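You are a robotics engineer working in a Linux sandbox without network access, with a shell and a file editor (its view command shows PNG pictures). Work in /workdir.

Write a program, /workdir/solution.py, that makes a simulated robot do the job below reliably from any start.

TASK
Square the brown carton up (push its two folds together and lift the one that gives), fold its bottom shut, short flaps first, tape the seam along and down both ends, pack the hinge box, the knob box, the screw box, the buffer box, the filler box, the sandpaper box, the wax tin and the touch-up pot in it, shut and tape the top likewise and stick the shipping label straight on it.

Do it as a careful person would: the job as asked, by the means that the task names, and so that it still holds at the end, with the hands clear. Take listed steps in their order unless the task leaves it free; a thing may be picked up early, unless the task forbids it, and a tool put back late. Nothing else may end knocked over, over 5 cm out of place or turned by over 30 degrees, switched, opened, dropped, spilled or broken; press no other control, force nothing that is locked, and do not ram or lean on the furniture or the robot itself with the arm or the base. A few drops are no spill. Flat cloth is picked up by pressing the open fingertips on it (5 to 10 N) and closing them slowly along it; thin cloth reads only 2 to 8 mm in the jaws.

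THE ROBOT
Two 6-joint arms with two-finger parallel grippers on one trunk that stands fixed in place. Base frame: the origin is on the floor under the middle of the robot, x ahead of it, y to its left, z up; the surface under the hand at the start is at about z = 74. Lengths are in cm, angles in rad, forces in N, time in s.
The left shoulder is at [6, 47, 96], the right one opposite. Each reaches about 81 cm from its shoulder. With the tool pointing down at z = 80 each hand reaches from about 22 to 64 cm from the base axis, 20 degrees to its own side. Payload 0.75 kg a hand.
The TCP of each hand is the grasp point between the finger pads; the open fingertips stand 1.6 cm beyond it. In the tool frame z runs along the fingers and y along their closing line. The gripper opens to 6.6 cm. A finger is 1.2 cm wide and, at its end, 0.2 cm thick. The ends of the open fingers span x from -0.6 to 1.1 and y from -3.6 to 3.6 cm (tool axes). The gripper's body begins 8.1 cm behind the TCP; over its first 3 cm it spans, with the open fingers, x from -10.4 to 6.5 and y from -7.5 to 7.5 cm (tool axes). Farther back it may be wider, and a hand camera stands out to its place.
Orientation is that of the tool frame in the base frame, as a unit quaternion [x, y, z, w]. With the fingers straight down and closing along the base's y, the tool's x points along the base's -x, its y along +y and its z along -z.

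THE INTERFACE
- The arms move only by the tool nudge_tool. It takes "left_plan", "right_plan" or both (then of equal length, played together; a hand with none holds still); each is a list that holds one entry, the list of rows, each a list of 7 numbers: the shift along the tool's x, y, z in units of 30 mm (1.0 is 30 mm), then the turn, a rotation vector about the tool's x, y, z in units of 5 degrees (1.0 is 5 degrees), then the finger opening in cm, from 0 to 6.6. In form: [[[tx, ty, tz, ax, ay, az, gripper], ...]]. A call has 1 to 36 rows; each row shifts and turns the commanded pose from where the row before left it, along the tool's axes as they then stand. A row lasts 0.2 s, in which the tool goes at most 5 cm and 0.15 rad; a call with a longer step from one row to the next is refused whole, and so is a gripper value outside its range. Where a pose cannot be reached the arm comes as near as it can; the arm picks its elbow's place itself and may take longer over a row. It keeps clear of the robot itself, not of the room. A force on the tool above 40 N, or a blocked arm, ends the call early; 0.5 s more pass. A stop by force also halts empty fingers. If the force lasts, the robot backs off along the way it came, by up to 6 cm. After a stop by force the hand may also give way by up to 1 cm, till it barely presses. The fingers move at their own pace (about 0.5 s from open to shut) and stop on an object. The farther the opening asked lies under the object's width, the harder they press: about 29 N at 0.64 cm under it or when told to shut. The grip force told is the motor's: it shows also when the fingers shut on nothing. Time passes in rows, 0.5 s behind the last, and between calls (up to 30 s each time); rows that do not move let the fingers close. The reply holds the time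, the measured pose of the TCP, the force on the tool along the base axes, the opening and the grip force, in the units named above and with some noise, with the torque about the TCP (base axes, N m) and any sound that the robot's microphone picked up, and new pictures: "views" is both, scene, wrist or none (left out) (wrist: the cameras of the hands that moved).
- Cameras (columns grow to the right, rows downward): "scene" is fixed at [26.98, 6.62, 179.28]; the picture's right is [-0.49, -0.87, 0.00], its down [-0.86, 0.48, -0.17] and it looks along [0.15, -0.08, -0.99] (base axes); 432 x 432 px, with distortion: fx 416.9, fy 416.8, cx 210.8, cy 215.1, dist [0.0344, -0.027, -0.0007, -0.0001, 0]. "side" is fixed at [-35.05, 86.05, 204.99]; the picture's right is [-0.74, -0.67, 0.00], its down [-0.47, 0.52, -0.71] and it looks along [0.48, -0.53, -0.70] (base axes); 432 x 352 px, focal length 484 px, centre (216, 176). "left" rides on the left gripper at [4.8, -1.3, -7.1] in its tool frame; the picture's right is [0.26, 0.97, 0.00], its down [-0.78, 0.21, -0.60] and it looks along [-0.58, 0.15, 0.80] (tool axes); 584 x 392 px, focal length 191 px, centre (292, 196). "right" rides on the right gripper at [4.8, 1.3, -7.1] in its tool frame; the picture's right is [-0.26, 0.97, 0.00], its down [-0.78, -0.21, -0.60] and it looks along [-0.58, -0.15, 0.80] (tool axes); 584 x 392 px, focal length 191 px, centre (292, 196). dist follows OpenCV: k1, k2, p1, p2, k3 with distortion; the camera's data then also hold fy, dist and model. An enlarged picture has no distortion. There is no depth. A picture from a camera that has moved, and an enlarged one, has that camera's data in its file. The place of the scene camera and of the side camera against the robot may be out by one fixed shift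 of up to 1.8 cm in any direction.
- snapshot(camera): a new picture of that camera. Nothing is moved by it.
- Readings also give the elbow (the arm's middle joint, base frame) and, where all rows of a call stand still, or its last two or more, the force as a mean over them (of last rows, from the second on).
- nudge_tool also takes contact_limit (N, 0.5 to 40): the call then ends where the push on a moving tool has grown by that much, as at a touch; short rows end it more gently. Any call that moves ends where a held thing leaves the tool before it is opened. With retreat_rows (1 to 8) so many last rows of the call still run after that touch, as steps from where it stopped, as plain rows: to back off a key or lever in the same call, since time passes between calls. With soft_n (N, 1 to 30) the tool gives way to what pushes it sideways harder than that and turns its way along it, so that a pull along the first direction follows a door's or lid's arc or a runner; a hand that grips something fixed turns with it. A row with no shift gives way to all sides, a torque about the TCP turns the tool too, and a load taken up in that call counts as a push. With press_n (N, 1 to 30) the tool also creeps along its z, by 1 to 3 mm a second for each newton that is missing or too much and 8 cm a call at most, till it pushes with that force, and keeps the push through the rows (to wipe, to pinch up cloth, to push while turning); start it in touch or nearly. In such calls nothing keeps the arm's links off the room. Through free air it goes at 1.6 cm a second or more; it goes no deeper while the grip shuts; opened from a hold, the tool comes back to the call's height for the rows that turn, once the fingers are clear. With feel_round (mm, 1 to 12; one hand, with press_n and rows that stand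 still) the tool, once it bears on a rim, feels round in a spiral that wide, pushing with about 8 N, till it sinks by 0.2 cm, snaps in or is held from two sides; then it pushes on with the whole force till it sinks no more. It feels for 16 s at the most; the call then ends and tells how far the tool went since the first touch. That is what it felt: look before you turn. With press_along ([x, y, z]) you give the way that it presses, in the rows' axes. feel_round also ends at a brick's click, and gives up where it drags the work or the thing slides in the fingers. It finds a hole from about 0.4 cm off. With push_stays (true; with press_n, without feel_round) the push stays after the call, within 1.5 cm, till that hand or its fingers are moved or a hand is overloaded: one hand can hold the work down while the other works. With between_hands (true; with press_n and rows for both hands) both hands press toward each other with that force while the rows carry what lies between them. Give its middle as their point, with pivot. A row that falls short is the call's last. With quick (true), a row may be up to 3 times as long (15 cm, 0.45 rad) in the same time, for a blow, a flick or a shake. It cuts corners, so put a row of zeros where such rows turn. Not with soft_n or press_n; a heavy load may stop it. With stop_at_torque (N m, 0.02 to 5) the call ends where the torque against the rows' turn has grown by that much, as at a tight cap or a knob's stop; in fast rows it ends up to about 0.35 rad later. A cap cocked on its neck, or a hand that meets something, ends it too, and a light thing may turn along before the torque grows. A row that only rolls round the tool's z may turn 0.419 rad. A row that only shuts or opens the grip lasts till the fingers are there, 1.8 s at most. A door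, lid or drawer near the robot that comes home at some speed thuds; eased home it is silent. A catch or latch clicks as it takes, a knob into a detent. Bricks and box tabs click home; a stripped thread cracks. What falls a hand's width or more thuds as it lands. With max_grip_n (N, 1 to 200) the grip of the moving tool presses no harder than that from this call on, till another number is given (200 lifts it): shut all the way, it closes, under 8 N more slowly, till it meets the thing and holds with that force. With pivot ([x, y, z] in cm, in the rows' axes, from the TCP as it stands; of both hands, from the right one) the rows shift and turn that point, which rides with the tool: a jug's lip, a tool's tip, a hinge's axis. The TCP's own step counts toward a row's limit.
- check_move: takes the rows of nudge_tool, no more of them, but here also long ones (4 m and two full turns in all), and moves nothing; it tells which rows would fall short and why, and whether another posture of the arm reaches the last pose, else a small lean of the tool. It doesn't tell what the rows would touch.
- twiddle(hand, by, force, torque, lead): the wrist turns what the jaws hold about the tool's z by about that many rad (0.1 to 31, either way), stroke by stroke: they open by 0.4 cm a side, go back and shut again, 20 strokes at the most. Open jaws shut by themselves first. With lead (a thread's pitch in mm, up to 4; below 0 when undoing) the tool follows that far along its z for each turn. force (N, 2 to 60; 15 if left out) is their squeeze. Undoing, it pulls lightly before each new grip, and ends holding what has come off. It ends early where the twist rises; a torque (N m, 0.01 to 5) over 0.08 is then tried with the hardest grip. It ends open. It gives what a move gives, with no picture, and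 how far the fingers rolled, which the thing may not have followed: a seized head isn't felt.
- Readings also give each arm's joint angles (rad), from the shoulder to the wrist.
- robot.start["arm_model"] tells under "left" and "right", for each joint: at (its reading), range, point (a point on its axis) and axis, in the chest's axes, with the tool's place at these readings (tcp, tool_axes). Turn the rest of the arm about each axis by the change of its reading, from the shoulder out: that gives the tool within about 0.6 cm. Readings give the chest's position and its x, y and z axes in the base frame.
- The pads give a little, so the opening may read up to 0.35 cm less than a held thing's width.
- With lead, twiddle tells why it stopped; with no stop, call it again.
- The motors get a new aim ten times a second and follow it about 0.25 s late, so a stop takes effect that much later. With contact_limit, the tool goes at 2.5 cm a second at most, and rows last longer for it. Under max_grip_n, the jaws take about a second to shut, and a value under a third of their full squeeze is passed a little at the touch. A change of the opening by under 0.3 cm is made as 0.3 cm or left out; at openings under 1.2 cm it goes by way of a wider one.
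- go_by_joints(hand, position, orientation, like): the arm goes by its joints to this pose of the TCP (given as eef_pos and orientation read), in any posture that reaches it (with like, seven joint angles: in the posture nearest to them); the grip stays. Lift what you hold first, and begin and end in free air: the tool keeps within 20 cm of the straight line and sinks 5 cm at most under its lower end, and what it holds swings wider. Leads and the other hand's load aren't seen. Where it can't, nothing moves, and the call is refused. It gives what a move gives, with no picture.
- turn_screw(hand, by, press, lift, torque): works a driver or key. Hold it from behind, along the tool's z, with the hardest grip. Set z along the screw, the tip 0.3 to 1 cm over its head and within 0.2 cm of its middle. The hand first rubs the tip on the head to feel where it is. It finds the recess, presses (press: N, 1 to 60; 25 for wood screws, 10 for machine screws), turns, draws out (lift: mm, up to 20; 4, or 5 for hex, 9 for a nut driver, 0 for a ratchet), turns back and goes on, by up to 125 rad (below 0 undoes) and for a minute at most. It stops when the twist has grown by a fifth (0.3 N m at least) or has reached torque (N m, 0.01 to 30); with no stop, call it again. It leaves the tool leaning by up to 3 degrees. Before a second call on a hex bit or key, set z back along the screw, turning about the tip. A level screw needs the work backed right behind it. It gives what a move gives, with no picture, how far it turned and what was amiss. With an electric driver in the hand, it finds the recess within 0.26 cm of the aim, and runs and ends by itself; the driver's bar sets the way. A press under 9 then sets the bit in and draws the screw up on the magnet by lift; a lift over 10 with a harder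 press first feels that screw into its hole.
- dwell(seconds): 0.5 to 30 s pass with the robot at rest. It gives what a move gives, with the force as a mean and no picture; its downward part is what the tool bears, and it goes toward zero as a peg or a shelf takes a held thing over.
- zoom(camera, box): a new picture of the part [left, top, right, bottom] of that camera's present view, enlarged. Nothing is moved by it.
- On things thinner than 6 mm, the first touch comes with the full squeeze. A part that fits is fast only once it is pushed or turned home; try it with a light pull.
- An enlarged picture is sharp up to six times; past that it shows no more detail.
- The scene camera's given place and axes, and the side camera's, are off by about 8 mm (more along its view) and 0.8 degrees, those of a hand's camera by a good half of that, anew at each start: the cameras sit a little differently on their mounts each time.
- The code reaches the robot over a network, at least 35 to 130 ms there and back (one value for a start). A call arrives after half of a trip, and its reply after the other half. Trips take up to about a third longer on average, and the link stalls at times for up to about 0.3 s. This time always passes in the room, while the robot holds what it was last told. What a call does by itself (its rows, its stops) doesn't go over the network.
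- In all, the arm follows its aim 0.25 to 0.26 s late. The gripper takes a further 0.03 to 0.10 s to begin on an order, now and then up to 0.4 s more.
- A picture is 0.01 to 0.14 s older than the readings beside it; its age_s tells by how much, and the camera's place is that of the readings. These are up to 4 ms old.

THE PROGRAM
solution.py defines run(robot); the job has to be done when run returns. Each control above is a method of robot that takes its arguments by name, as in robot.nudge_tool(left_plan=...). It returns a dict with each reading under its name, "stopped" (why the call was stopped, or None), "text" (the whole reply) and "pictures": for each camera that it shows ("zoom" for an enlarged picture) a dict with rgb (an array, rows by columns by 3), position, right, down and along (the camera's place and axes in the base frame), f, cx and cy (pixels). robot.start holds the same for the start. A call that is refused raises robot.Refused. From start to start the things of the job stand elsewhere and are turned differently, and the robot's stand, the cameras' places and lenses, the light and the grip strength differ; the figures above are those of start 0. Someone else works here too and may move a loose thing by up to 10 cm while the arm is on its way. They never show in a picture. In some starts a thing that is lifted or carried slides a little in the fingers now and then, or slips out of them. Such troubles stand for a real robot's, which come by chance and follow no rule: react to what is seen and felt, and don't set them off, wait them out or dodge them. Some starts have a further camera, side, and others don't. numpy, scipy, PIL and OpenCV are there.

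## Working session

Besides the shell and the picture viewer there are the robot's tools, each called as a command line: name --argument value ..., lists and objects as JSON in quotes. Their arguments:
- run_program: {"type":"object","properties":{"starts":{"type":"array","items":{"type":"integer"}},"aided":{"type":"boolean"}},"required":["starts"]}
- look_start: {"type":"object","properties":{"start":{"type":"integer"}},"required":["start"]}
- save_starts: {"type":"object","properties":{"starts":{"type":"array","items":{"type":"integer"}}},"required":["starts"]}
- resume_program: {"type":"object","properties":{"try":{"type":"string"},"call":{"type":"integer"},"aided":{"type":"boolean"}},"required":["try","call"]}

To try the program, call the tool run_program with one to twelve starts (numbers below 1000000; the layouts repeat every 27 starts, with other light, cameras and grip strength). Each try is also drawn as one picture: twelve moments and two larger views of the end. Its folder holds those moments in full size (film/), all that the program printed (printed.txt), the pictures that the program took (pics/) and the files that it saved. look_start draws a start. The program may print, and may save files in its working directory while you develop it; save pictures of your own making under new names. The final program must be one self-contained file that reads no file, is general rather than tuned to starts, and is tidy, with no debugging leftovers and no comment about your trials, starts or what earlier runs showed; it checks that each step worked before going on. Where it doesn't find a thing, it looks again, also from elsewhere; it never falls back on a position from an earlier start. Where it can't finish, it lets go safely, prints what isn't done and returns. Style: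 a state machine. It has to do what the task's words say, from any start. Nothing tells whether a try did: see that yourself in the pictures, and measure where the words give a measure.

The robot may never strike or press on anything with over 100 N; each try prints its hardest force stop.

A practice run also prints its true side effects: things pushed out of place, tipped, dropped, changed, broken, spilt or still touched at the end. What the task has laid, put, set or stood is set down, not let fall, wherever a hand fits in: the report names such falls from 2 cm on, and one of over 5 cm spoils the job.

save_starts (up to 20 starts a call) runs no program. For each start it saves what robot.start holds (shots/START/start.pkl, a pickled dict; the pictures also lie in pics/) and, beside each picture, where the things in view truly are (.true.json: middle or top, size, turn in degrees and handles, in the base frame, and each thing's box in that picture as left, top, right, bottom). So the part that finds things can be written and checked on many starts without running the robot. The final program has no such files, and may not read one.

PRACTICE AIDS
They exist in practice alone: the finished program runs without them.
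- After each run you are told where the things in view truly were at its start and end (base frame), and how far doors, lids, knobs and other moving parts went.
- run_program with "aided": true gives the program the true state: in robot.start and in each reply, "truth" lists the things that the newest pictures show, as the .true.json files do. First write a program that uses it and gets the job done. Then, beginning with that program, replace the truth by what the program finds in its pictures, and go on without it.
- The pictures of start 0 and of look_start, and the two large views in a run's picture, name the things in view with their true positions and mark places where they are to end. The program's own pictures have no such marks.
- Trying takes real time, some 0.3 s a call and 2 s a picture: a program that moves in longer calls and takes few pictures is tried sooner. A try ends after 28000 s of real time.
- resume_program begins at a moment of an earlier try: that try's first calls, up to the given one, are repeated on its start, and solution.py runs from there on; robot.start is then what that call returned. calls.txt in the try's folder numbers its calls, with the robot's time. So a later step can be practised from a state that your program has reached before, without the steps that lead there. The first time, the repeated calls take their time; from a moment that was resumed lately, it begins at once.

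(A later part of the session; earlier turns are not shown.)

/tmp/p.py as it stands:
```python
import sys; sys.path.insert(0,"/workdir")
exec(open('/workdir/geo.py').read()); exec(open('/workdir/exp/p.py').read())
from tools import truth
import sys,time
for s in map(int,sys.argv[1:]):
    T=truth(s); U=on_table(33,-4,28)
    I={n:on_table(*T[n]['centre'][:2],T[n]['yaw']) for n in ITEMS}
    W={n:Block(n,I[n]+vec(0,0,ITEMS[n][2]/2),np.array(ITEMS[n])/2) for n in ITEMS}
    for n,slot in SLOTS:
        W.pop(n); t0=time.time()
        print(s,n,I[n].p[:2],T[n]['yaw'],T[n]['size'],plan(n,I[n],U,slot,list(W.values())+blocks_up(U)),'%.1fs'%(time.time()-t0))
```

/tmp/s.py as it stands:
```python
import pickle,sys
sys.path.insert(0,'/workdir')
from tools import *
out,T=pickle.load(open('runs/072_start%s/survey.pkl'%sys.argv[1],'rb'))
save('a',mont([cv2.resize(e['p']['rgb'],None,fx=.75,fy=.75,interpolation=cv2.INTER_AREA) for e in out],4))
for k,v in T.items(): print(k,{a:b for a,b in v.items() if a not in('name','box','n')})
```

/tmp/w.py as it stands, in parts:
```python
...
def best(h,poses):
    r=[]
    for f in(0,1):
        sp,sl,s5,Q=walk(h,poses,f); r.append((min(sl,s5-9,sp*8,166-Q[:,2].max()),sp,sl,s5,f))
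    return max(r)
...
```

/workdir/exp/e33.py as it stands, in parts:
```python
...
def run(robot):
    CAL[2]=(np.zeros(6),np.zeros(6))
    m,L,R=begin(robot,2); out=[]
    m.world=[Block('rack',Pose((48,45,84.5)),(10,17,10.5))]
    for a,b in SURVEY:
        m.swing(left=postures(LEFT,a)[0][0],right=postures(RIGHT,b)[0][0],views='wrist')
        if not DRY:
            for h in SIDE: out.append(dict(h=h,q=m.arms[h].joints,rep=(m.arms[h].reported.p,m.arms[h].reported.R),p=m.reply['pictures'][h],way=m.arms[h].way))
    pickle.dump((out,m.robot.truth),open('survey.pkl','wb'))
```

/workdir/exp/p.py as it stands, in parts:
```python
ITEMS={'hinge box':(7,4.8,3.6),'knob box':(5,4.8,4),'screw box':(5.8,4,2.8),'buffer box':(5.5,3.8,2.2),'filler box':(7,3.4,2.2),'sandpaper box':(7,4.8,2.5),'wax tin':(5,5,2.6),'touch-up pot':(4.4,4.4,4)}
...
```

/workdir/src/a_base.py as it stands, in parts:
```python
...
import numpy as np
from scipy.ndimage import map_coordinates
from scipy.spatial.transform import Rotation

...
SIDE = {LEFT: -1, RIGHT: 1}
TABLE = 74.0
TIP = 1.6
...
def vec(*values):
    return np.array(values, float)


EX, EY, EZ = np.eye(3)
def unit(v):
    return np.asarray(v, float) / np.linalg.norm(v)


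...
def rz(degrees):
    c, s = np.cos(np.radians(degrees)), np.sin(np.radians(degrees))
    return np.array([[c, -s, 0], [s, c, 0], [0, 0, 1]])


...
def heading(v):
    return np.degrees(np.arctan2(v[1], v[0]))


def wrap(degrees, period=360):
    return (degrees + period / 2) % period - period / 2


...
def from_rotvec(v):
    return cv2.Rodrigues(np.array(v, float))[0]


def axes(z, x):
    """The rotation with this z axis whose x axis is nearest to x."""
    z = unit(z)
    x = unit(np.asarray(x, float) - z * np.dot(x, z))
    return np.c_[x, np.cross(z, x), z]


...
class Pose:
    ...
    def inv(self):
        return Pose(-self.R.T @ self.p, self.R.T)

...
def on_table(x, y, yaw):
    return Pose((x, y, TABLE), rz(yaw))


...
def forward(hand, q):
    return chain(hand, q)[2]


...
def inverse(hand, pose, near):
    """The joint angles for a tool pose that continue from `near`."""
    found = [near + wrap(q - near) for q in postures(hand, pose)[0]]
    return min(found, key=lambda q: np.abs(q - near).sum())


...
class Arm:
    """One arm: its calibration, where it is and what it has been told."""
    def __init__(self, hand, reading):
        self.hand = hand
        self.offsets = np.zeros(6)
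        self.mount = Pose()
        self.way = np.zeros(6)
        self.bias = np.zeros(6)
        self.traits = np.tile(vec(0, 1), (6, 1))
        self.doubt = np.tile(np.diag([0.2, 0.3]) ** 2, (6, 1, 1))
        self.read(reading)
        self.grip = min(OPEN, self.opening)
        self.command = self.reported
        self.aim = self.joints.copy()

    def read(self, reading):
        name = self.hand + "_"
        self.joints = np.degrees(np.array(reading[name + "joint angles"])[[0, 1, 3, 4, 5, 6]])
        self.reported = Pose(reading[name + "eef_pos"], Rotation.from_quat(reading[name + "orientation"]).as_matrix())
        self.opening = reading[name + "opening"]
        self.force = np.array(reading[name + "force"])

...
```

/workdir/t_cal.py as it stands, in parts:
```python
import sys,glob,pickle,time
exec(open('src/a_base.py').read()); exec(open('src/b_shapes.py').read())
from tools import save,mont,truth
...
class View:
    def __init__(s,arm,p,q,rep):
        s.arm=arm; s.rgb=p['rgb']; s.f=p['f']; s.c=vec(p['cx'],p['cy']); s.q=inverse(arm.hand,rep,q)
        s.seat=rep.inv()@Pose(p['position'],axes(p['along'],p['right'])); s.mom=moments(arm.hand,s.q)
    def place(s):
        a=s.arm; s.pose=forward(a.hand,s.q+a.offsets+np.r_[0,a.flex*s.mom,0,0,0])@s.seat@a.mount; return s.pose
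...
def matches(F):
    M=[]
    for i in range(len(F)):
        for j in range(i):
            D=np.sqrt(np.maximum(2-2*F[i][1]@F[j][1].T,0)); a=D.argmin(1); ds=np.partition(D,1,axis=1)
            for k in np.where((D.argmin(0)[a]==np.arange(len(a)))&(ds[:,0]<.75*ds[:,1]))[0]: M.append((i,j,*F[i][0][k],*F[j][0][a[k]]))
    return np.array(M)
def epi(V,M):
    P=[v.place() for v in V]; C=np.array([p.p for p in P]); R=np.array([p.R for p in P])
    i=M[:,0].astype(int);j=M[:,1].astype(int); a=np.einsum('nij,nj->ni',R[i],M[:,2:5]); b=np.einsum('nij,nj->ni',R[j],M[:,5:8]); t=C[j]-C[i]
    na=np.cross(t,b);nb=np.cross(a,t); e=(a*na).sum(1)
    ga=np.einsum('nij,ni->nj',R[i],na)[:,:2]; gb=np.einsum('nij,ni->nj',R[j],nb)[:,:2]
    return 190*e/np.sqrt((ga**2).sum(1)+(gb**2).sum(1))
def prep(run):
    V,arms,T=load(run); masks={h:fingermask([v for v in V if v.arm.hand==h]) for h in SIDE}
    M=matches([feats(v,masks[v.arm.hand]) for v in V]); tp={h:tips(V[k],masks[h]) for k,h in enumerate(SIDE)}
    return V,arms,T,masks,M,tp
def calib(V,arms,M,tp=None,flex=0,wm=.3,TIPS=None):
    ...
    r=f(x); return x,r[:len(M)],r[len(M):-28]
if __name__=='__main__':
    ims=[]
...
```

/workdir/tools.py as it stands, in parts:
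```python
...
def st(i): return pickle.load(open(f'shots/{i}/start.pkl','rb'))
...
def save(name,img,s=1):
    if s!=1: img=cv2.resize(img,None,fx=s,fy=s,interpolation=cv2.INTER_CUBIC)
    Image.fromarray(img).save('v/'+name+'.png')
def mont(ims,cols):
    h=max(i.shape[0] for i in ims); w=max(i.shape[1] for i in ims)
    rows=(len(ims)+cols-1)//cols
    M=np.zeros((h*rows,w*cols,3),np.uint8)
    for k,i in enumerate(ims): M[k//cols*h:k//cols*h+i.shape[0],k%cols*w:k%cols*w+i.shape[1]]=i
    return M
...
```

View /workdir/v/a.png

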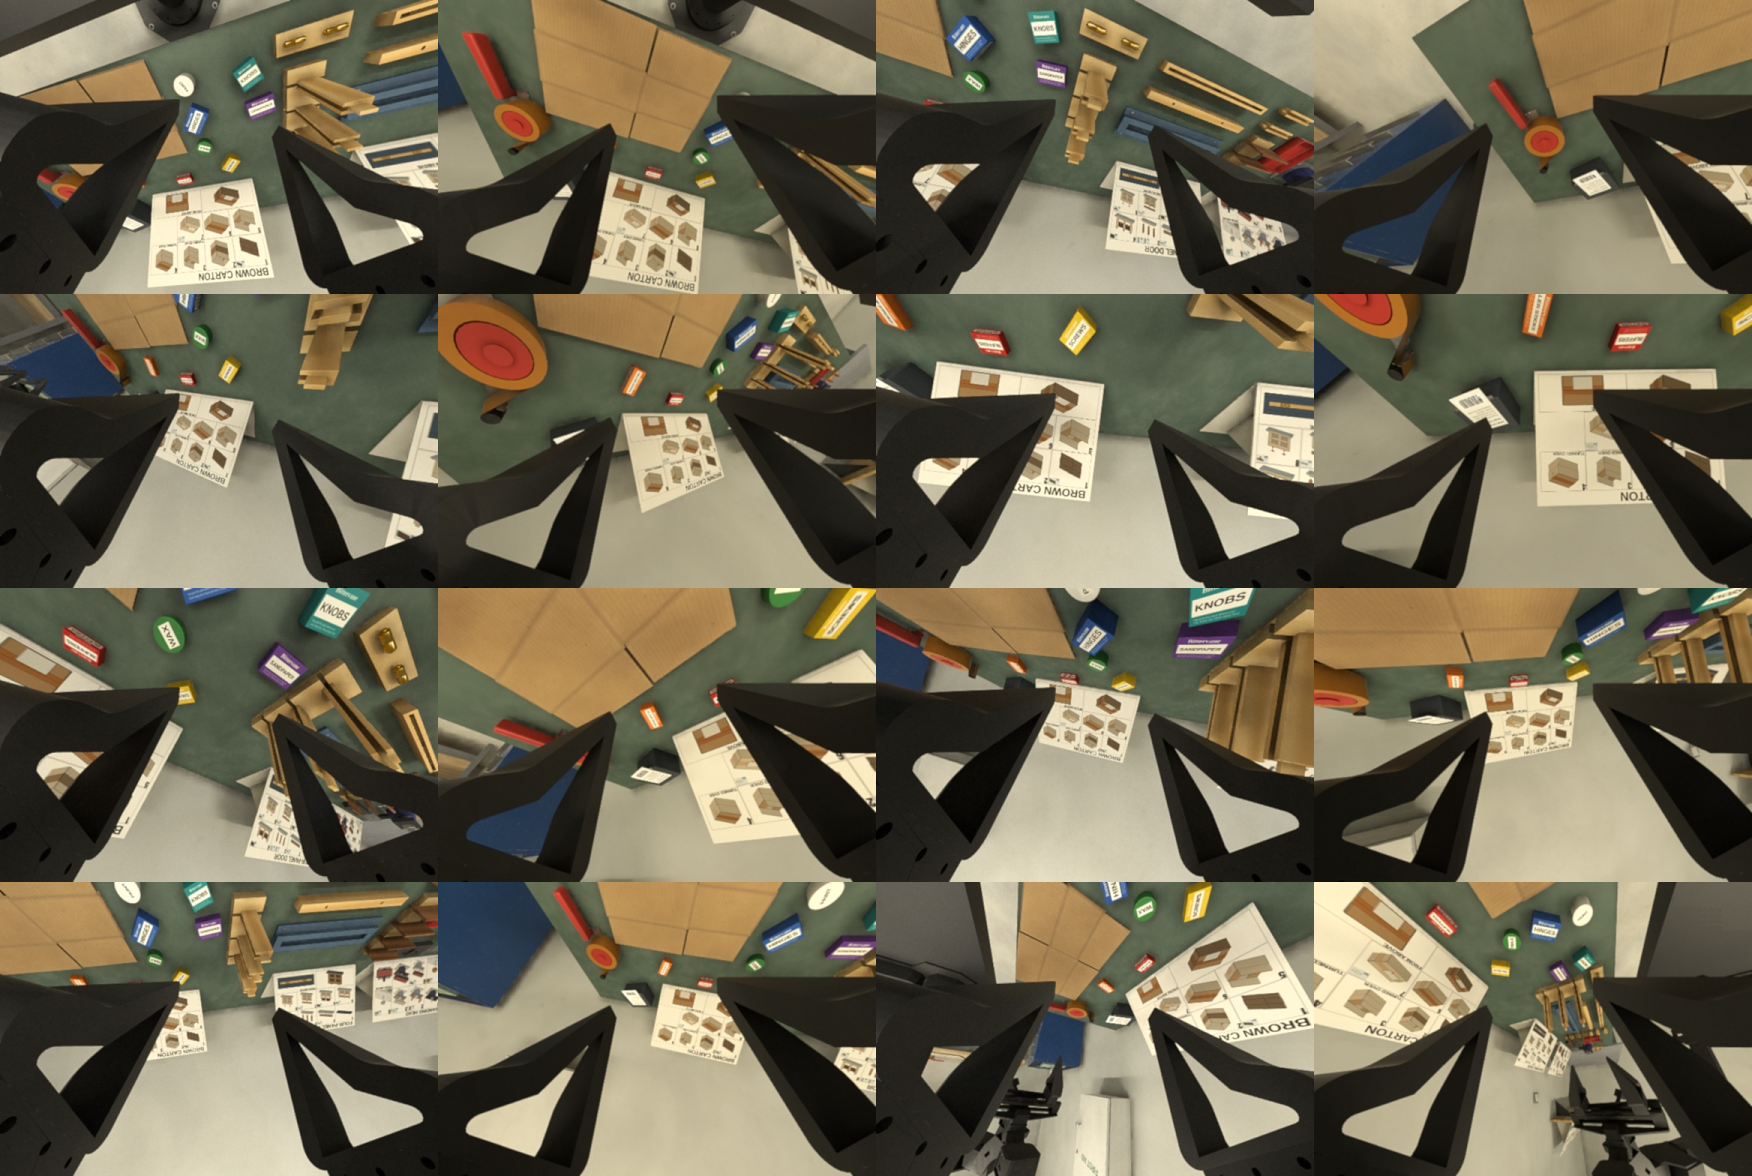

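```bash
cd /workdir && cat > /tmp/col.py <<'E'
import sys,glob,json
sys.path.insert(0,'/workdir')
exec(open('t_cal.py').read().split("if __name__")[0])
from tools import *
def hsv(c): return cv2.cvtColor(np.float32([[c]])/255,cv2.COLOR_RGB2HSV)[0,0]
rows=[]
for i in range(27):
    s=st(i); line='%2d'%i
    for h in SIDE:
        im=s['pictures'][h]['rgb'].astype(np.float32); H=cv2.cvtColor(im/255,cv2.COLOR_RGB2HSV)
        g=(H[...,0]>70)&(H[...,0]<190)&(H[...,1]>.1)&(H[...,1]<.5)&(H[...,2]>.2)
        c=(H[...,0]>15)&(H[...,0]<45)&(H[...,1]>.25)&(H[...,1]<.7)&(H[...,2]>.4)
        w=(H[...,1]<.25)&(H[...,2]>.5); mx=im.min(2); w&=mx>=np.percentile(mx[w],97)
        f=np.median(im[330:380,20:60].reshape(-1,3),0)
        G,C,W=[np.median(im[m],0) for m in(g,c,w)]
        line+=' | b %s c %s w %s f %s c/b %s'%(G.astype(int),C.astype(int),W.astype(int),f.astype(int),np.round(C/G,2))
    print(line.replace('  ',' '))
E
python3 /tmp/col.py
```

```text
 0 | b [ 91 104 86] c [182 149 98] w [255 255 255] f [36 35 30] c/b [2.  1.43 1.14] | b [ 90 103 86] c [174 144 95] w [255 254 238] f [36 36 32] c/b [1.93 1.4 1.1 ]
 1 | b [76 83 65] c [159 124 77] w [221 208 184] f [30 28 22] c/b [2.09 1.49 1.18] | b [ 82 100 85] c [161 140 93] w [234 245 230] f [32 34 31] c/b [1.96 1.4 1.09]
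 2 | b [89 95 76] c [174 134 84] w [255 255 241] f [46 41 35] c/b [1.96 1.41 1.11] | b [72 81 67] c [147 117 76] w [224 220 202] f [32 30 27] c/b [2.04 1.44 1.13]
 3 | b [87 93 72] c [175 135 82] w [255 245 211] f [36 33 26] c/b [2.01 1.45 1.14] | b [88 98 76] c [170 135 83] w [255 255 235] f [45 63 86] c/b [1.93 1.38 1.09]
 4 | b [ 93 105 86] c [180 145 95] w [255 255 239] f [39 38 33] c/b [1.94 1.38 1.1 ] | b [ 93 108 91] c [181 150 100] w [255 255 243] f [46 46 42] c/b [1.95 1.39 1.1 ]
 5 | b [76 91 81] c [159 136 96] w [255 255 251] f [30 31 29] c/b [2.09 1.49 1.19] | b [77 94 84] c [154 133 94] w [232 241 237] f [33 35 33] c/b [2.  1.41 1.12]
 6 | b [84 93 73] c [184 146 92] w [251 245 218] f [42 39 33] c/b [2.19 1.57 1.26] | b [83 94 77] c [169 137 88] w [239 241 225] f [42 41 36] c/b [2.04 1.46 1.14]
 7 | b [78 86 66] c [156 122 75] w [230 219 190] f [36 33 27] c/b [2.  1.42 1.14] | b [84 92 73] c [167 130 81] w [255 252 221] f [33 30 25] c/b [1.99 1.41 1.11]
 8 | b [ 96 111 90] c [187 155 101] w [255 255 252] f [39 39 34] c/b [1.95 1.4 1.12] | b [ 89 101 82] c [165 134 87] w [228 229 218] f [37 36 31] c/b [1.85 1.33 1.06]
 9 | b [73 81 66] c [154 121 78] w [226 216 196] f [32 30 26] c/b [2.11 1.49 1.18] | b [81 92 78] c [158 128 85] w [244 239 224] f [39 38 35] c/b [1.95 1.39 1.09]
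10 | b [ 89 100 81] c [173 139 89] w [255 252 231] f [37 36 30] c/b [1.94 1.39 1.1 ] | b [ 89 100 81] c [166 134 86] w [236 230 209] f [33 32 27] c/b [1.87 1.34 1.06]
11 | b [85 96 77] c [165 133 85] w [255 255 239] f [34 33 28] c/b [1.94 1.39 1.1 ] | b [75 87 72] c [150 123 80] w [222 223 204] f [30 29 26] c/b [2.  1.41 1.11]
12 | b [83 98 84] c [175 146 99] w [255 255 241] f [38 38 35] c/b [2.11 1.49 1.18] | b [80 96 83] c [160 135 92] w [244 247 233] f [43 44 41] c/b [2.  1.41 1.11]
13 | b [81 87 67] c [162 124 75] w [249 236 204] f [33 30 24] c/b [2.  1.43 1.12] | b [88 95 73] c [171 130 79] w [252 240 209] f [35 31 25] c/b [1.94 1.37 1.08]
14 | b [81 90 74] c [160 126 83] w [246 235 221] f [36 34 29] c/b [1.98 1.4 1.12] | b [ 85 103 89] c [168 142 98] w [255 255 255] f [36 37 35] c/b [1.96 1.38 1.1 ]
15 | b [ 85 102 86] c [172 146 100] w [230 231 223] f [29 30 27] c/b [2.02 1.43 1.16] | b [ 85 103 87] c [162 138 93] w [247 249 240] f [43 44 41] c/b [1.91 1.34 1.07]
16 | b [83 96 82] c [164 135 92] w [230 231 222] f [31 31 27] c/b [1.98 1.41 1.12] | b [101 116 99] c [197 161 111] w [255 255 255] f [44 43 40] c/b [1.95 1.39 1.12]
17 | b [81 90 71] c [161 127 79] w [250 241 213] f [32 30 25] c/b [1.99 1.41 1.11] | b [84 92 69] c [167 129 77] w [238 224 187] f [32 29 23] c/b [1.99 1.4 1.12]
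18 | b [75 87 74] c [147 120 80] w [237 237 221] f [32 32 29] c/b [1.96 1.38 1.08] | b [81 96 84] c [157 130 90] w [240 243 230] f [33 34 32] c/b [1.94 1.35 1.07]
19 | b [ 92 110 95] c [181 153 105] w [255 255 255] f [40 41 38] c/b [1.97 1.39 1.11] | b [87 99 85] c [165 133 90] w [255 255 245] f [36 35 33] c/b [1.9 1.34 1.06]
20 | b [81 94 78] c [157 130 85] w [229 227 209] f [28 29 25] c/b [1.94 1.38 1.09] | b [ 87 102 86] c [163 136 90] w [252 253 243] f [35 35 31] c/b [1.87 1.33 1.05]
21 | b [84 94 77] c [174 140 90] w [252 246 229] f [38 37 32] c/b [2.07 1.49 1.17] | b [89 99 81] c [173 138 88] w [255 255 238] f [46 44 38] c/b [1.94 1.39 1.09]
22 | b [110 122 101] c [213 171 113] w [255 255 255] f [42 40 34] c/b [1.94 1.4 1.12] | b [83 96 81] c [163 135 91] w [227 229 221] f [34 34 31] c/b [1.96 1.41 1.12]
23 | b [ 99 112 93] c [199 162 106] w [255 255 253] f [39 38 33] c/b [2.01 1.45 1.14] | b [73 84 72] c [145 118 79] w [203 199 186] f [28 27 25] c/b [1.99 1.4 1.1 ]
24 | b [ 85 100 85] c [170 144 96] w [245 246 227] f [30 31 27] c/b [2.  1.44 1.13] | b [77 90 75] c [148 121 80] w [234 233 219] f [30 30 27] c/b [1.92 1.34 1.07]
25 | b [74 87 76] c [153 128 88] w [223 225 213] f [25 26 24] c/b [2.07 1.47 1.16] | b [80 93 79] c [159 131 88] w [255 255 244] f [29 29 25] c/b [1.99 1.41 1.11]
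26 | b [ 91 101 80] c [186 148 93] w [255 255 238] f [36 34 28] c/b [2.04 1.47 1.16] | b [ 93 103 84] c [182 144 93] w [255 255 235] f [38 36 31] c/b [1.96 1.4 1.11]
```

```bash
cd /workdir && cat > /tmp/col2.py <<'E'
import sys,glob,json
exec(open('t_cal.py').read().split("if __name__")[0]); exec(open('exp/p.py').read().split('def hull')[0])
acc={}; crops=[]
for run in sorted(glob.glob('runs/072*')):
    V,arms,T,masks,M,tp=prep(run); calib(V,arms,M,flex=1)
    for h in SIDE:
        im=np.vstack([v.rgb for v in V if v.arm.hand==h]).astype(np.float32); H=cv2.cvtColor(im/255,cv2.COLOR_RGB2HSV)
        g=(H[...,0]>70)&(H[...,0]<190)&(H[...,1]>.08)&(H[...,1]<.4)&(H[...,2]>.2); arms[h].gain=vec(84,96,79)/np.median(im[g],0)
    print(run,[a.gain for a in arms.values()])
    if '17' not in run and '25' not in run: continue
    for n in [*ITEMS,'red tape gun','shipping label']:
        c=np.array(T[n]['centre']); best=[]
        for v in V:
            q=v.place().inv()@c; u=v.c+v.f*q[:2]/q[2]
            if q[2]>0 and 30<u[0]<554 and 20<u[1]<370 and not masks[v.arm.hand][int(u[1])-15:int(u[1])+15,int(u[0])-15:int(u[0])+15].any(): best.append((q[2],u,v))
        best.sort(key=lambda b:b[0])
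        for d,u,v in best[:2]:
            w=int(v.f*(6 if n in ITEMS else 16 if 'gun' in n else 10)/d)
            im=np.clip(v.rgb*v.arm.gain,0,255).astype(np.uint8); im=cv2.resize(cv2.getRectSubPix(im,(2*w,2*w),tuple(u)),(160,160),interpolation=cv2.INTER_CUBIC); crops.append(im)
save('a',mont(crops,10))
E
python3 /tmp/col2.py
```

```text
runs/072_start12 [array([0.93, 0.91, 0.87]), array([0.91, 0.87, 0.83])]
runs/072_start17 [array([1.02, 1.05, 1.1 ]), array([0.99, 1.04, 1.14])]
runs/072_start2 [array([0.95, 1.01, 1.05]), array([1.12, 1.13, 1.13])]
runs/072_start20 [array([1.04, 1.02, 1.01]), array([0.89, 0.88, 0.86])]
runs/072_start25 [array([1.15, 1.12, 1.05]), array([1.14, 1.12, 1.08])]
runs/072_start8 [array([0.87, 0.86, 0.87]), array([0.9 , 0.91, 0.92])]
```

View /workdir/v/a.png

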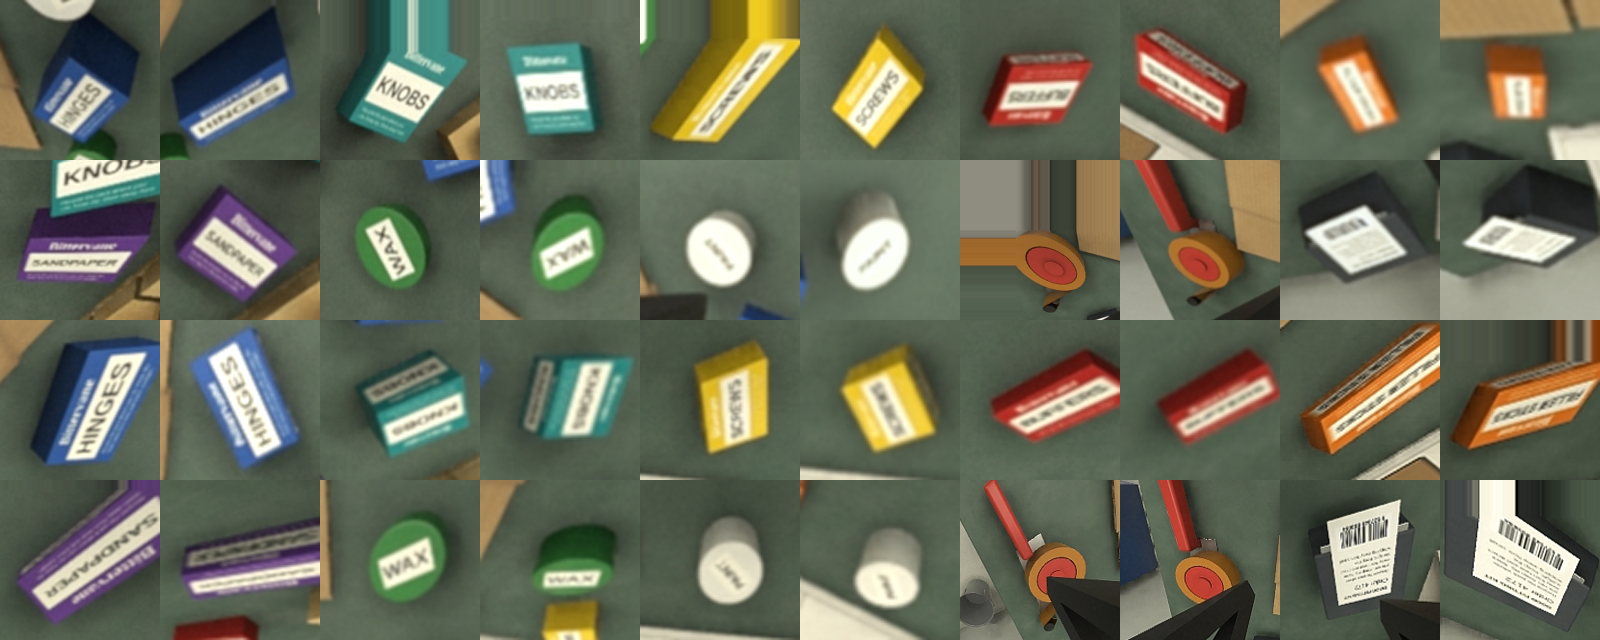

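```bash
cd /workdir && python3 - <<'E'
s=open('src/a_base.py').read()
s=s.replace("from scipy.ndimage import map_coordinates\n","from scipy import ndimage\nfrom scipy.spatial import cKDTree\n")
s=s.replace("        self.mount = Pose()\n","        self.mount = Pose()\n        self.gain = np.ones(3)\n")
open('src/a_base.py','w').write(s)
E
cat > src/c_vision.py <<'E'


# ---------------------------------------------------------------- pictures

UNSEEN, OTHER, BENCH, CARD, GREY, WHITE, BLUE, TEAL, YELLOW, RED, ORANGE, PURPLE, GREEN = range(13)
BENCH_RGB = vec(84, 96, 79)
PALETTE = {GREY: (0, 360, 0, 0.2, 0.3), BENCH: (72, 155, 0.09, 0.4, 0.19), WHITE: (0, 360, 0, 0.2, 0.66),
           CARD: (20, 47, 0.3, 0.68, 0.17), BLUE: (200, 245, 0.4, 1, 0.1), TEAL: (158, 198, 0.36, 1, 0.1),
           YELLOW: (44, 66, 0.55, 1, 0.15), RED: (340, 372, 0.45, 1, 0.12), ORANGE: (12, 38, 0.68, 1, 0.15),
           PURPLE: (252, 300, 0.3, 1, 0.1), GREEN: (92, 145, 0.4, 1, 0.1)}
FINGERTIPS = np.array([(0.55, -3.35, TIP), (0.3, 3.6, TIP)])


def to_hsv(rgb):
    return cv2.split(cv2.cvtColor(np.float32(rgb) / 255, cv2.COLOR_RGB2HSV))


class View:
    """A hand camera's picture and the joint angles it was taken at."""

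    def __init__(self, arm, picture):
        self.arm, self.rgb = arm, picture["rgb"]
        self.f, self.centre = picture["f"], vec(picture["cx"], picture["cy"])
        self.joints = inverse(arm.hand, arm.reported, arm.joints)
        self.seat = arm.reported.inv() @ Pose(picture["position"], axes(picture["along"], picture["right"]))
        self.develop()

    def place(self):
        self.pose = forward(self.arm.hand, self.joints + self.arm.offsets) @ self.seat @ self.arm.mount
        return self.pose

    def develop(self):
        """Sorts the pixels into the colours of PALETTE: hue from, hue to, saturation from, to, least brightness."""
        hue, saturation, value = to_hsv(cv2.GaussianBlur(np.float32(self.rgb * self.arm.gain), (0, 0), 0.6))
        self.colours = np.where(value > 0.27, OTHER, UNSEEN).astype(np.uint8)
        for colour, (h0, h1, s0, s1, v0) in PALETTE.items():
            self.colours[((hue - h0) % 360 <= h1 - h0) & (saturation >= s0) & (saturation <= s1) & (value > v0)] = colour
        self.place()

    def local(self, points):
        return (points - self.pose.p) @ self.pose.R

    def pixels(self, local):
        return self.centre - 0.5 + self.f * local[..., :2] / np.maximum(local[..., 2:], 1e-3)

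    def colour_at(self, points):
        u, v = np.moveaxis(np.round(self.pixels(self.local(points))).astype(int), -1, 0)
        height, width = self.colours.shape
        inside = (u >= 0) & (u < width) & (v >= 0) & (v < height)
        return np.where(inside, self.colours[v * inside, u * inside], UNSEEN)


def balance(arm, views):
    """Sets the camera's colour gains by the green of the bench."""
    rgb = np.vstack([view.rgb for view in views])
    hue, saturation, value = to_hsv(rgb)
    arm.gain = BENCH_RGB / np.median(rgb[(abs(hue - 130) < 60) & (abs(saturation - 0.24) < 0.16) & (value > 0.2)], axis=0)


def find_fingertips(view, mask):
    pixels = np.argwhere(cv2.morphologyEx(mask, cv2.MORPH_OPEN, np.ones((2, 2))))[:, ::-1]
    found = []
    for side in (-1, 1):
        end, root = view.pixels(view.seat.inv() @ np.array([(1, side * 3.4, TIP), (2, side * 4.3, -3)]))
        near = pixels[np.linalg.norm(pixels - end, axis=1) < 35]
        reach = near @ unit(end - root)
        found.append(near[reach > reach.max() - 2].mean(axis=0))
    return np.array(found)


def match_features(views, masks):
    """Pairs of rays to the same spot: the numbers of the two views and the ray in each."""
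    sift = cv2.SIFT_create(contrastThreshold=0.02, enable_precise_upscale=True)
    features, pairs = [], []
    for i, view in enumerate(views):
        free = 1 - cv2.dilate(masks[view.arm.hand], np.ones((13, 13)))
        keys, looks = sift.detectAndCompute(cv2.cvtColor(view.rgb, cv2.COLOR_RGB2GRAY), free)
        if len(keys) < 10:
            continue
        rays = np.array([[*((vec(*key.pt) + 0.5 - view.centre) / view.f), 1] for key in keys])
        looks = np.sqrt(looks / looks.sum(axis=1, keepdims=True))
        for j, other_rays, other_looks in features:
            unlike = np.sqrt(np.maximum(2 - 2 * looks @ other_looks.T, 0))
            best, two = unlike.argmin(axis=1), np.partition(unlike, 1, axis=1)
            sure = (unlike.argmin(axis=0)[best] == np.arange(len(best))) & (two[:, 0] < 0.75 * two[:, 1])
            pairs += [(i, j, *rays[k], *other_rays[best[k]]) for k in np.flatnonzero(sure)]
        features.append((i, rays, looks))
    return np.array(pairs)


def ray_misses(views, pairs):
    """By how many pixels each pair of rays fails to meet."""
    places, turns = map(np.array, zip(*[(pose.p, pose.R) for pose in map(View.place, views)]))
    i, j = pairs[:, :2].astype(int).T
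    a, b = np.einsum("nij,nj->ni", turns[i], pairs[:, 2:5]), np.einsum("nij,nj->ni", turns[j], pairs[:, 5:])
    base = places[j] - places[i]
    slopes = [np.einsum("nij,ni->nj", turns[k], np.cross(base, ray))[:, :2] for k, ray in ((i, b), (j, a))]
    return views[0].f * (a * np.cross(base, b)).sum(axis=1) / np.linalg.norm(np.hstack(slopes), axis=1)


def calibrate(views):
    """Finds the joint offsets and camera mounts under which all views agree; returns how many rays do."""
    arms = {view.arm.hand: view.arm for view in views}
    own = {hand: [view for view in views if view.arm is arm] for hand, arm in arms.items()}
    masks, tips = {}, {}
    for hand, arm in arms.items():
        balance(arm, own[hand])
        masks[hand] = np.uint8(np.percentile([(view.rgb * arm.gain).max(axis=2) for view in own[hand]], 85, axis=0) < 78)
        tips[hand] = find_fingertips(own[hand][0], masks[hand])
    pairs = match_features(views, masks)
    spread = np.tile(np.repeat([2.5, 0.35, 0.5], [6, 3, 3]), 2)

    def misses(x):
        tip_misses = []
        for (hand, arm), part in zip(arms.items(), x.reshape(2, -1)):
            arm.offsets, arm.mount = part[:6], Pose(part[6:9], from_rotvec(np.radians(part[9:])))
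            view, points = own[hand][0], (FINGERTIPS * vec(1, -SIDE[hand], 1))[::-SIDE[hand]]
            tip_misses.append((view.pixels((view.seat @ arm.mount).inv() @ points) - tips[hand]).ravel() / TIPW)
        return np.concatenate([ray_misses(views, pairs), *tip_misses, x / spread])

    x = np.zeros(len(spread))
    for scale in (20, 12, 8, 5, 3, 2, 1.4, 1, 0.7, 0.7, 0.7):
        now = misses(x)
        slopes = np.array([(misses(x + step * 1e-4) - now) / 1e-4 for step in np.eye(len(x))])
        weights = np.ones(len(now))
        weights[:len(pairs)] = 0.3 / (1 + (now[:len(pairs)] / scale) ** 2) / max(1, scale)
        x = x - np.linalg.solve(slopes * weights @ slopes.T, slopes @ (weights * now))
    agreeing = (abs(misses(x)[:len(pairs)]) < 1).sum()
    for view in views:
        view.develop()
    return agreeing
TIPW=2.


# ---------------------------------------------------------------- fitting outlines

class Look:
    """What colours a thing has: its own, those it may have or be hidden by, and the rest, which it has not."""

    def __init__(self, own, maybe=(), also=()):
        self.worth = np.full(GREEN + 1, -1, np.float32)
        self.worth[[UNSEEN, OTHER, *maybe]] = 0
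        self.worth[list(also)] = 0.4
        self.worth[list(own)] = 1


class Window:
    """The part of a view in which a thing is fitted, with each pixel's worth."""

    def __init__(self, view, look, points, margin):
        self.view = view
        local = view.local(points)
        self.range = np.linalg.norm(local.mean(axis=0))
        pixels = view.pixels(np.c_[local[:, :2], np.maximum(local[:, 2], 1)])
        border = margin * view.f / max(local[:, 2].mean(), 8)
        size = view.colours.shape[::-1]
        self.low = np.clip(pixels.min(axis=0) - border, 0, size).astype(int)
        high = np.clip(pixels.max(axis=0) + border, 0, size).astype(int)
        self.worth = look.worth[view.colours[self.low[1]:high[1], self.low[0]:high[0]]] * (local[:, 2].max() > 3)
        self.own = (self.worth == 1).sum()
        self.zoom = 1
        if self.own and max(self.worth.shape) < 110:
            self.zoom = 2
            self.worth = cv2.resize(self.worth, None, fx=2, fy=2)
        self.weight = min(1, self.range / 25) / self.zoom ** 2

    def draw(self, shapes):
        """The outline of convex shapes, each given by its corners."""
        mask = np.zeros(self.worth.shape, np.uint8)
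        for shape in shapes:
            local = self.view.local(shape)
            front = local[:, 2] > 1
            if not front.all():
                a, b = local[front][:, None], local[~front][None]
                local = np.vstack([local[front], (a + (b - a) * (1 - a[..., 2:]) / (b - a)[..., 2:]).reshape(-1, 3)])
            if len(local):
                pixels = (self.view.pixels(local) - self.low + 0.5) * self.zoom - 0.5
                cv2.fillConvexPoly(mask, cv2.convexHull(np.int32(pixels * 16)), 1, shift=4)
        return mask

    def score(self, shapes):
        mask = self.draw(shapes)
        return self.weight * cv2.mean(self.worth, mask)[0] * cv2.countNonZero(mask)


def climb(score, x, steps, halvings=4):
    """Pattern search for the highest score."""
    x, best, steps = np.array(x, float), score(x), np.diag(np.array(steps, float))
    for _ in range(halvings + 1):
        for _ in range(12):
            before = x
            for step in steps[steps.any(axis=1)]:
                for trial in (x + step, x - step):
                    value = score(trial)
                    if value > best:
                        x, best = trial, value
                        break
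            if x is before:
                break
            value = score(2 * x - before)
            if value > best:
                x, best = 2 * x - before, value
        steps = steps / 2
    return best, x


def fit(views, look, model, starts, steps, margin=3.0, most=6, prior=lambda x: 0):
    """Fits model(x), a list of convex shapes, to the views; returns x and how well it matches, 1 at best."""
    points = np.vstack([shape for x in starts for shape in model(x)])
    windows = sorted((Window(view, look, points, margin) for view in views), key=lambda w: -w.own * w.weight * w.zoom ** 2)
    windows = [window for window in windows[:most] if window.own > 15]
    if not windows:
        return np.array(starts[0], float), 0

    def score(x):
        shapes = model(x)
        return sum(window.score(shapes) for window in windows) - prior(x)

    rough = max((climb(score, x, steps, 1) for x in starts), key=lambda found: found[0])[1]
    x = climb(score, rough, np.array(steps) / 2, 3)[1]
    inside, around = np.zeros(3), np.zeros(2)
    for window in windows:
        mask = window.draw(model(x))
        reach = int(1.5 * window.zoom * window.view.f / window.range)
        ring = cv2.dilate(mask, np.ones((2 * reach + 1,) * 2)) > mask
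        worth = window.worth[mask > 0]
        inside += window.weight * vec((worth > 0).sum(), (worth < 0).sum(), len(worth))
        around += window.weight * vec((window.worth[ring] > 0.9).sum(), ring.sum())
    return x, (inside[0] - inside[1]) / max(inside[0] + inside[1], inside[2] / 3, 1) - around[0] / max(around[1], 1)


def spots(views, look, z, size, near=None, count=3):
    """The likeliest places on the plane z for a thing of about this size, best first."""
    grid = np.stack(np.meshgrid(np.arange(14, 86, 0.5), np.arange(-70, 60, 0.5), [z], indexing="ij"), axis=-1)[:, :, 0]
    total, seen = 0, 0.5
    for view in views:
        colours = view.colour_at(grid)
        total, seen = total + np.maximum(look.worth[colours], 0), seen + (colours != UNSEEN)
    plan = np.float32(total / seen)
    likely = cv2.GaussianBlur(plan, (0, 0), size * 0.6) - cv2.GaussianBlur(plan, (0, 0), size * 1.5)
    if near is not None:
        likely[np.linalg.norm(grid[..., :2] - near[:2], axis=-1) > 16] = 0
    peaks = (likely == cv2.dilate(likely, np.ones((9, 9)))) & (likely > max(0.02, 0.3 * likely.max()))
    return grid[peaks][np.argsort(-likely[peaks])[:count]]


def corners(low, high):
    return np.array([(x, y, z) for x in (low[0], high[0]) for y in (low[1], high[1]) for z in (low[2], high[2])], float)


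def drum(centre, radius, low, high):
    return np.array([centre + radius * rz(a)[:, 0] + z * EZ for a in range(0, 360, 20) for z in (low, high)])


def find_rigid(views, look, shapes, z, size, yaws, near=None, span=1.0):
    """The pose on the bench of a thing made of these shapes, and how well it matches."""
    def model(x):
        pose = on_table(*x)
        return [pose @ shape for shape in shapes]

    found = [fit(views, look, model, [(*spot[:2], yaw) for yaw in yaws], (span, span, 12 / span))
             for spot in spots(views, look, TABLE + z, size, near)]
    x, match = max(found, key=lambda one: one[1], default=((0, 0, 0), 0))
    return on_table(*x), match
E
cat > t_vis.py <<'E'
import sys,glob,pickle,time
for f in ('a_base','b_shapes','c_vision'): exec(open('src/%s.py'%f).read())
from tools import save,mont,truth,st
np.set_printoptions(precision=2,suppress=True,linewidth=200)
def load(run):
    out,T=pickle.load(open(run+'/survey.pkl','rb')); arms={h:Arm(h,st(0)) for h in SIDE}; V=[]
    for e in out:
        a=arms[e['h']]; a.joints=e['q']; a.reported=Pose(*e['rep']); V.append(View(a,e['p']))
    return V,arms,T
PAINT=np.uint8([(0,0,0),(255,0,255),(60,90,60),(180,140,90),(130,130,130),(255,255,255),(0,0,255),(0,200,200),(255,255,0),(255,0,0),(255,128,0),(140,0,200),(0,255,0)])
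IT={'hinge box':(BLUE,7,4.8,3.6),'knob box':(TEAL,5,4.8,4),'screw box':(YELLOW,5.8,4,2.8),'buffer box':(RED,5.5,3.8,2.2),'filler box':(ORANGE,7,3.4,2.2),'sandpaper box':(PURPLE,7,4.8,2.5),'wax tin':(GREEN,5,5,2.6),'touch-up pot':(WHITE,4.4,4.4,4)}
if __name__=='__main__':
  for run in sorted(glob.glob('runs/072*')):
    V,arms,T=load(run)
    for TIPW in (2.,):
        t=time.time(); n=calibrate(V); print(run,n,*[a.offsets for a in arms.values()],*[a.mount.p for a in arms.values()],'%.1f'%(time.time()-t)); t=time.time()
        for n,(c,L,W,H) in IT.items():
            look=Look([c],maybe=[k for k in (BLUE,TEAL,YELLOW,RED,ORANGE,PURPLE,GREEN)],also=[GREY,WHITE])
            sh=corners((-L/2,-W/2,0),(L/2,W/2,H)) if 'box' in n else drum(vec(0,0,0),W/2,0,H)
            P,m=find_rigid(V,look,[sh],H*.7,W,(0,45,90,135) if 'box' in n else (0,))
            print('   %s %s %.0f m%.2f'%(n[:4],np.round(P.p[:2]-T[n]['centre'][:2],1),wrap(heading(P.R[:,0])-T[n]['yaw'],90 if 'knob' in n else 180)*('box' in n),m),end='')
        print(' %.1fs'%(time.time()-t))
    if '17' in run: save('a',mont([PAINT[v.colours][:260] for v in V[:12]],3))
E
python3 t_vis.py
```

```text
runs/072_start12 1136 [-0.16 -0.09  0.17 -0.06 -0.82 -2.86] [-0.17 -0.41  0.2   1.3  -1.56 -0.47] [-0.16 -0.25 -0.23] [ 0.13 -0.06 -0.75] 1.8
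   hing [0.4 0.2] 0 m0.98   knob [0.4 0.2] 1 m0.88   scre [0.4 0.2] 1 m0.98   buff [0.3 0.2] 0 m0.93   fill [  5.5 -50.4] 43 m0.52   sand [0.4 0.4] 0 m0.98   wax  [ 2.4 15.6] 0 m1.00   touc [-4.1 33.4] 0 m0.86 0.5s
runs/072_start17 3050 [ 1.26 -0.25  0.42 -2.7  -3.04  0.69] [ 1.12  0.34 -0.13 -3.41 -1.83 -1.55] [-0.64  0.3   0.19] [-0.47  0.37  0.64] 2.1
   hing [0.7 0. ] 0 m0.98   knob [0.6 0.2] 0 m0.90   scre [0.7 0. ] -1 m0.95   buff [ 0.8 -0.3] 0 m0.80   fill [ -3.9 -21.3] 37 m0.54   sand [0.7 0.1] -0 m1.00   wax  [0.6 0. ] -0 m0.60   touc [10.3 -1.3] -0 m0.96 0.7s
runs/072_start2 1200 [-0.31 -0.48  0.58  2.24 -0.71  0.51] [ 1.19 -0.44  0.64 -3.83 -0.09  4.18] [-0.31  0.13 -0.11] [-0.45  0.08 -0.73] 1.7
   hing [-0.1 -0.1] -0 m0.96   knob [-0.4  0.2] -2 m0.85   scre [ 1.7 -0.3] 0 m0.73   buff [-0.1  0.1] 1 m0.95   fill [ -5.9 -60.6] -40 m0.56   sand [0. 0.] -1 m0.96   wax  [ 0.1 -0.4] 0 m0.64   touc [-0.1  0. ] 0 m0.83 0.6s
runs/072_start20 1865 [ 0.26 -0.06  0.03 -1.33  0.64 -3.13] [ 0.99 -0.02  0.02 -1.4  -1.    0.43] [ 0.64  0.45 -0.06] [-0.05  0.02  0.1 ] 1.8
   hing [-0.1  0.3] 1 m0.97   knob [-0.3  0.4] -1 m0.88   scre [0.1 0.4] -1 m0.84   buff [-0.1  0.1] -1 m0.94   fill [  5.  -52.6] 76 m0.52   sand [-0.   0.5] -0 m0.92   wax  [-7.2 -5.5] 0 m0.68   touc [0.1 0.4] -0 m0.82 0.6s
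runs/072_start25 1587 [ 0.51  0.14  0.33 -2.56 -0.12  1.23] [ 0.34  0.17  0.02 -0.07 -1.21  2.62] [0.12 0.21 0.09] [0.06 0.12 0.16] 1.7
   hing [-0.2  0.5] -0 m0.98   knob [-0.2  0.7] 1 m0.57   scre [-0.   0.6] 0 m0.73   buff [-0.2  0.6] 0 m0.79   fill [-16.6 -40.9] -42 m0.50   sand [-0.1  0.6] 2 m0.97   wax  [-1.3 14.5] 0 m0.98   touc [0.1 0.6] -0 m0.75 0.6s
runs/072_start8 1188 [ 0.44 -0.14  0.01  2.88 -2.22  1.02] [-0.64 -1.11  1.22 -0.47  1.17  0.15] [-0.24  0.26 -1.25] [ 0.2  -0.04  0.27] 2.0
   hing [-0.1 -0.4] -2 m0.95   knob [ 0.3 -0.5] -4 m0.83   scre [ 0.4 -0.8] -4 m0.69   buff [ 0.4 -0.5] -3 m0.77   fill [-15.5 -73.5] 28 m0.53   sand [ 11.7 -14.1] 66 m0.95   wax  [-7.5  2.7] -0 m0.65   touc [ 0.6 -0.8] 0 m0.64 0.6s
```

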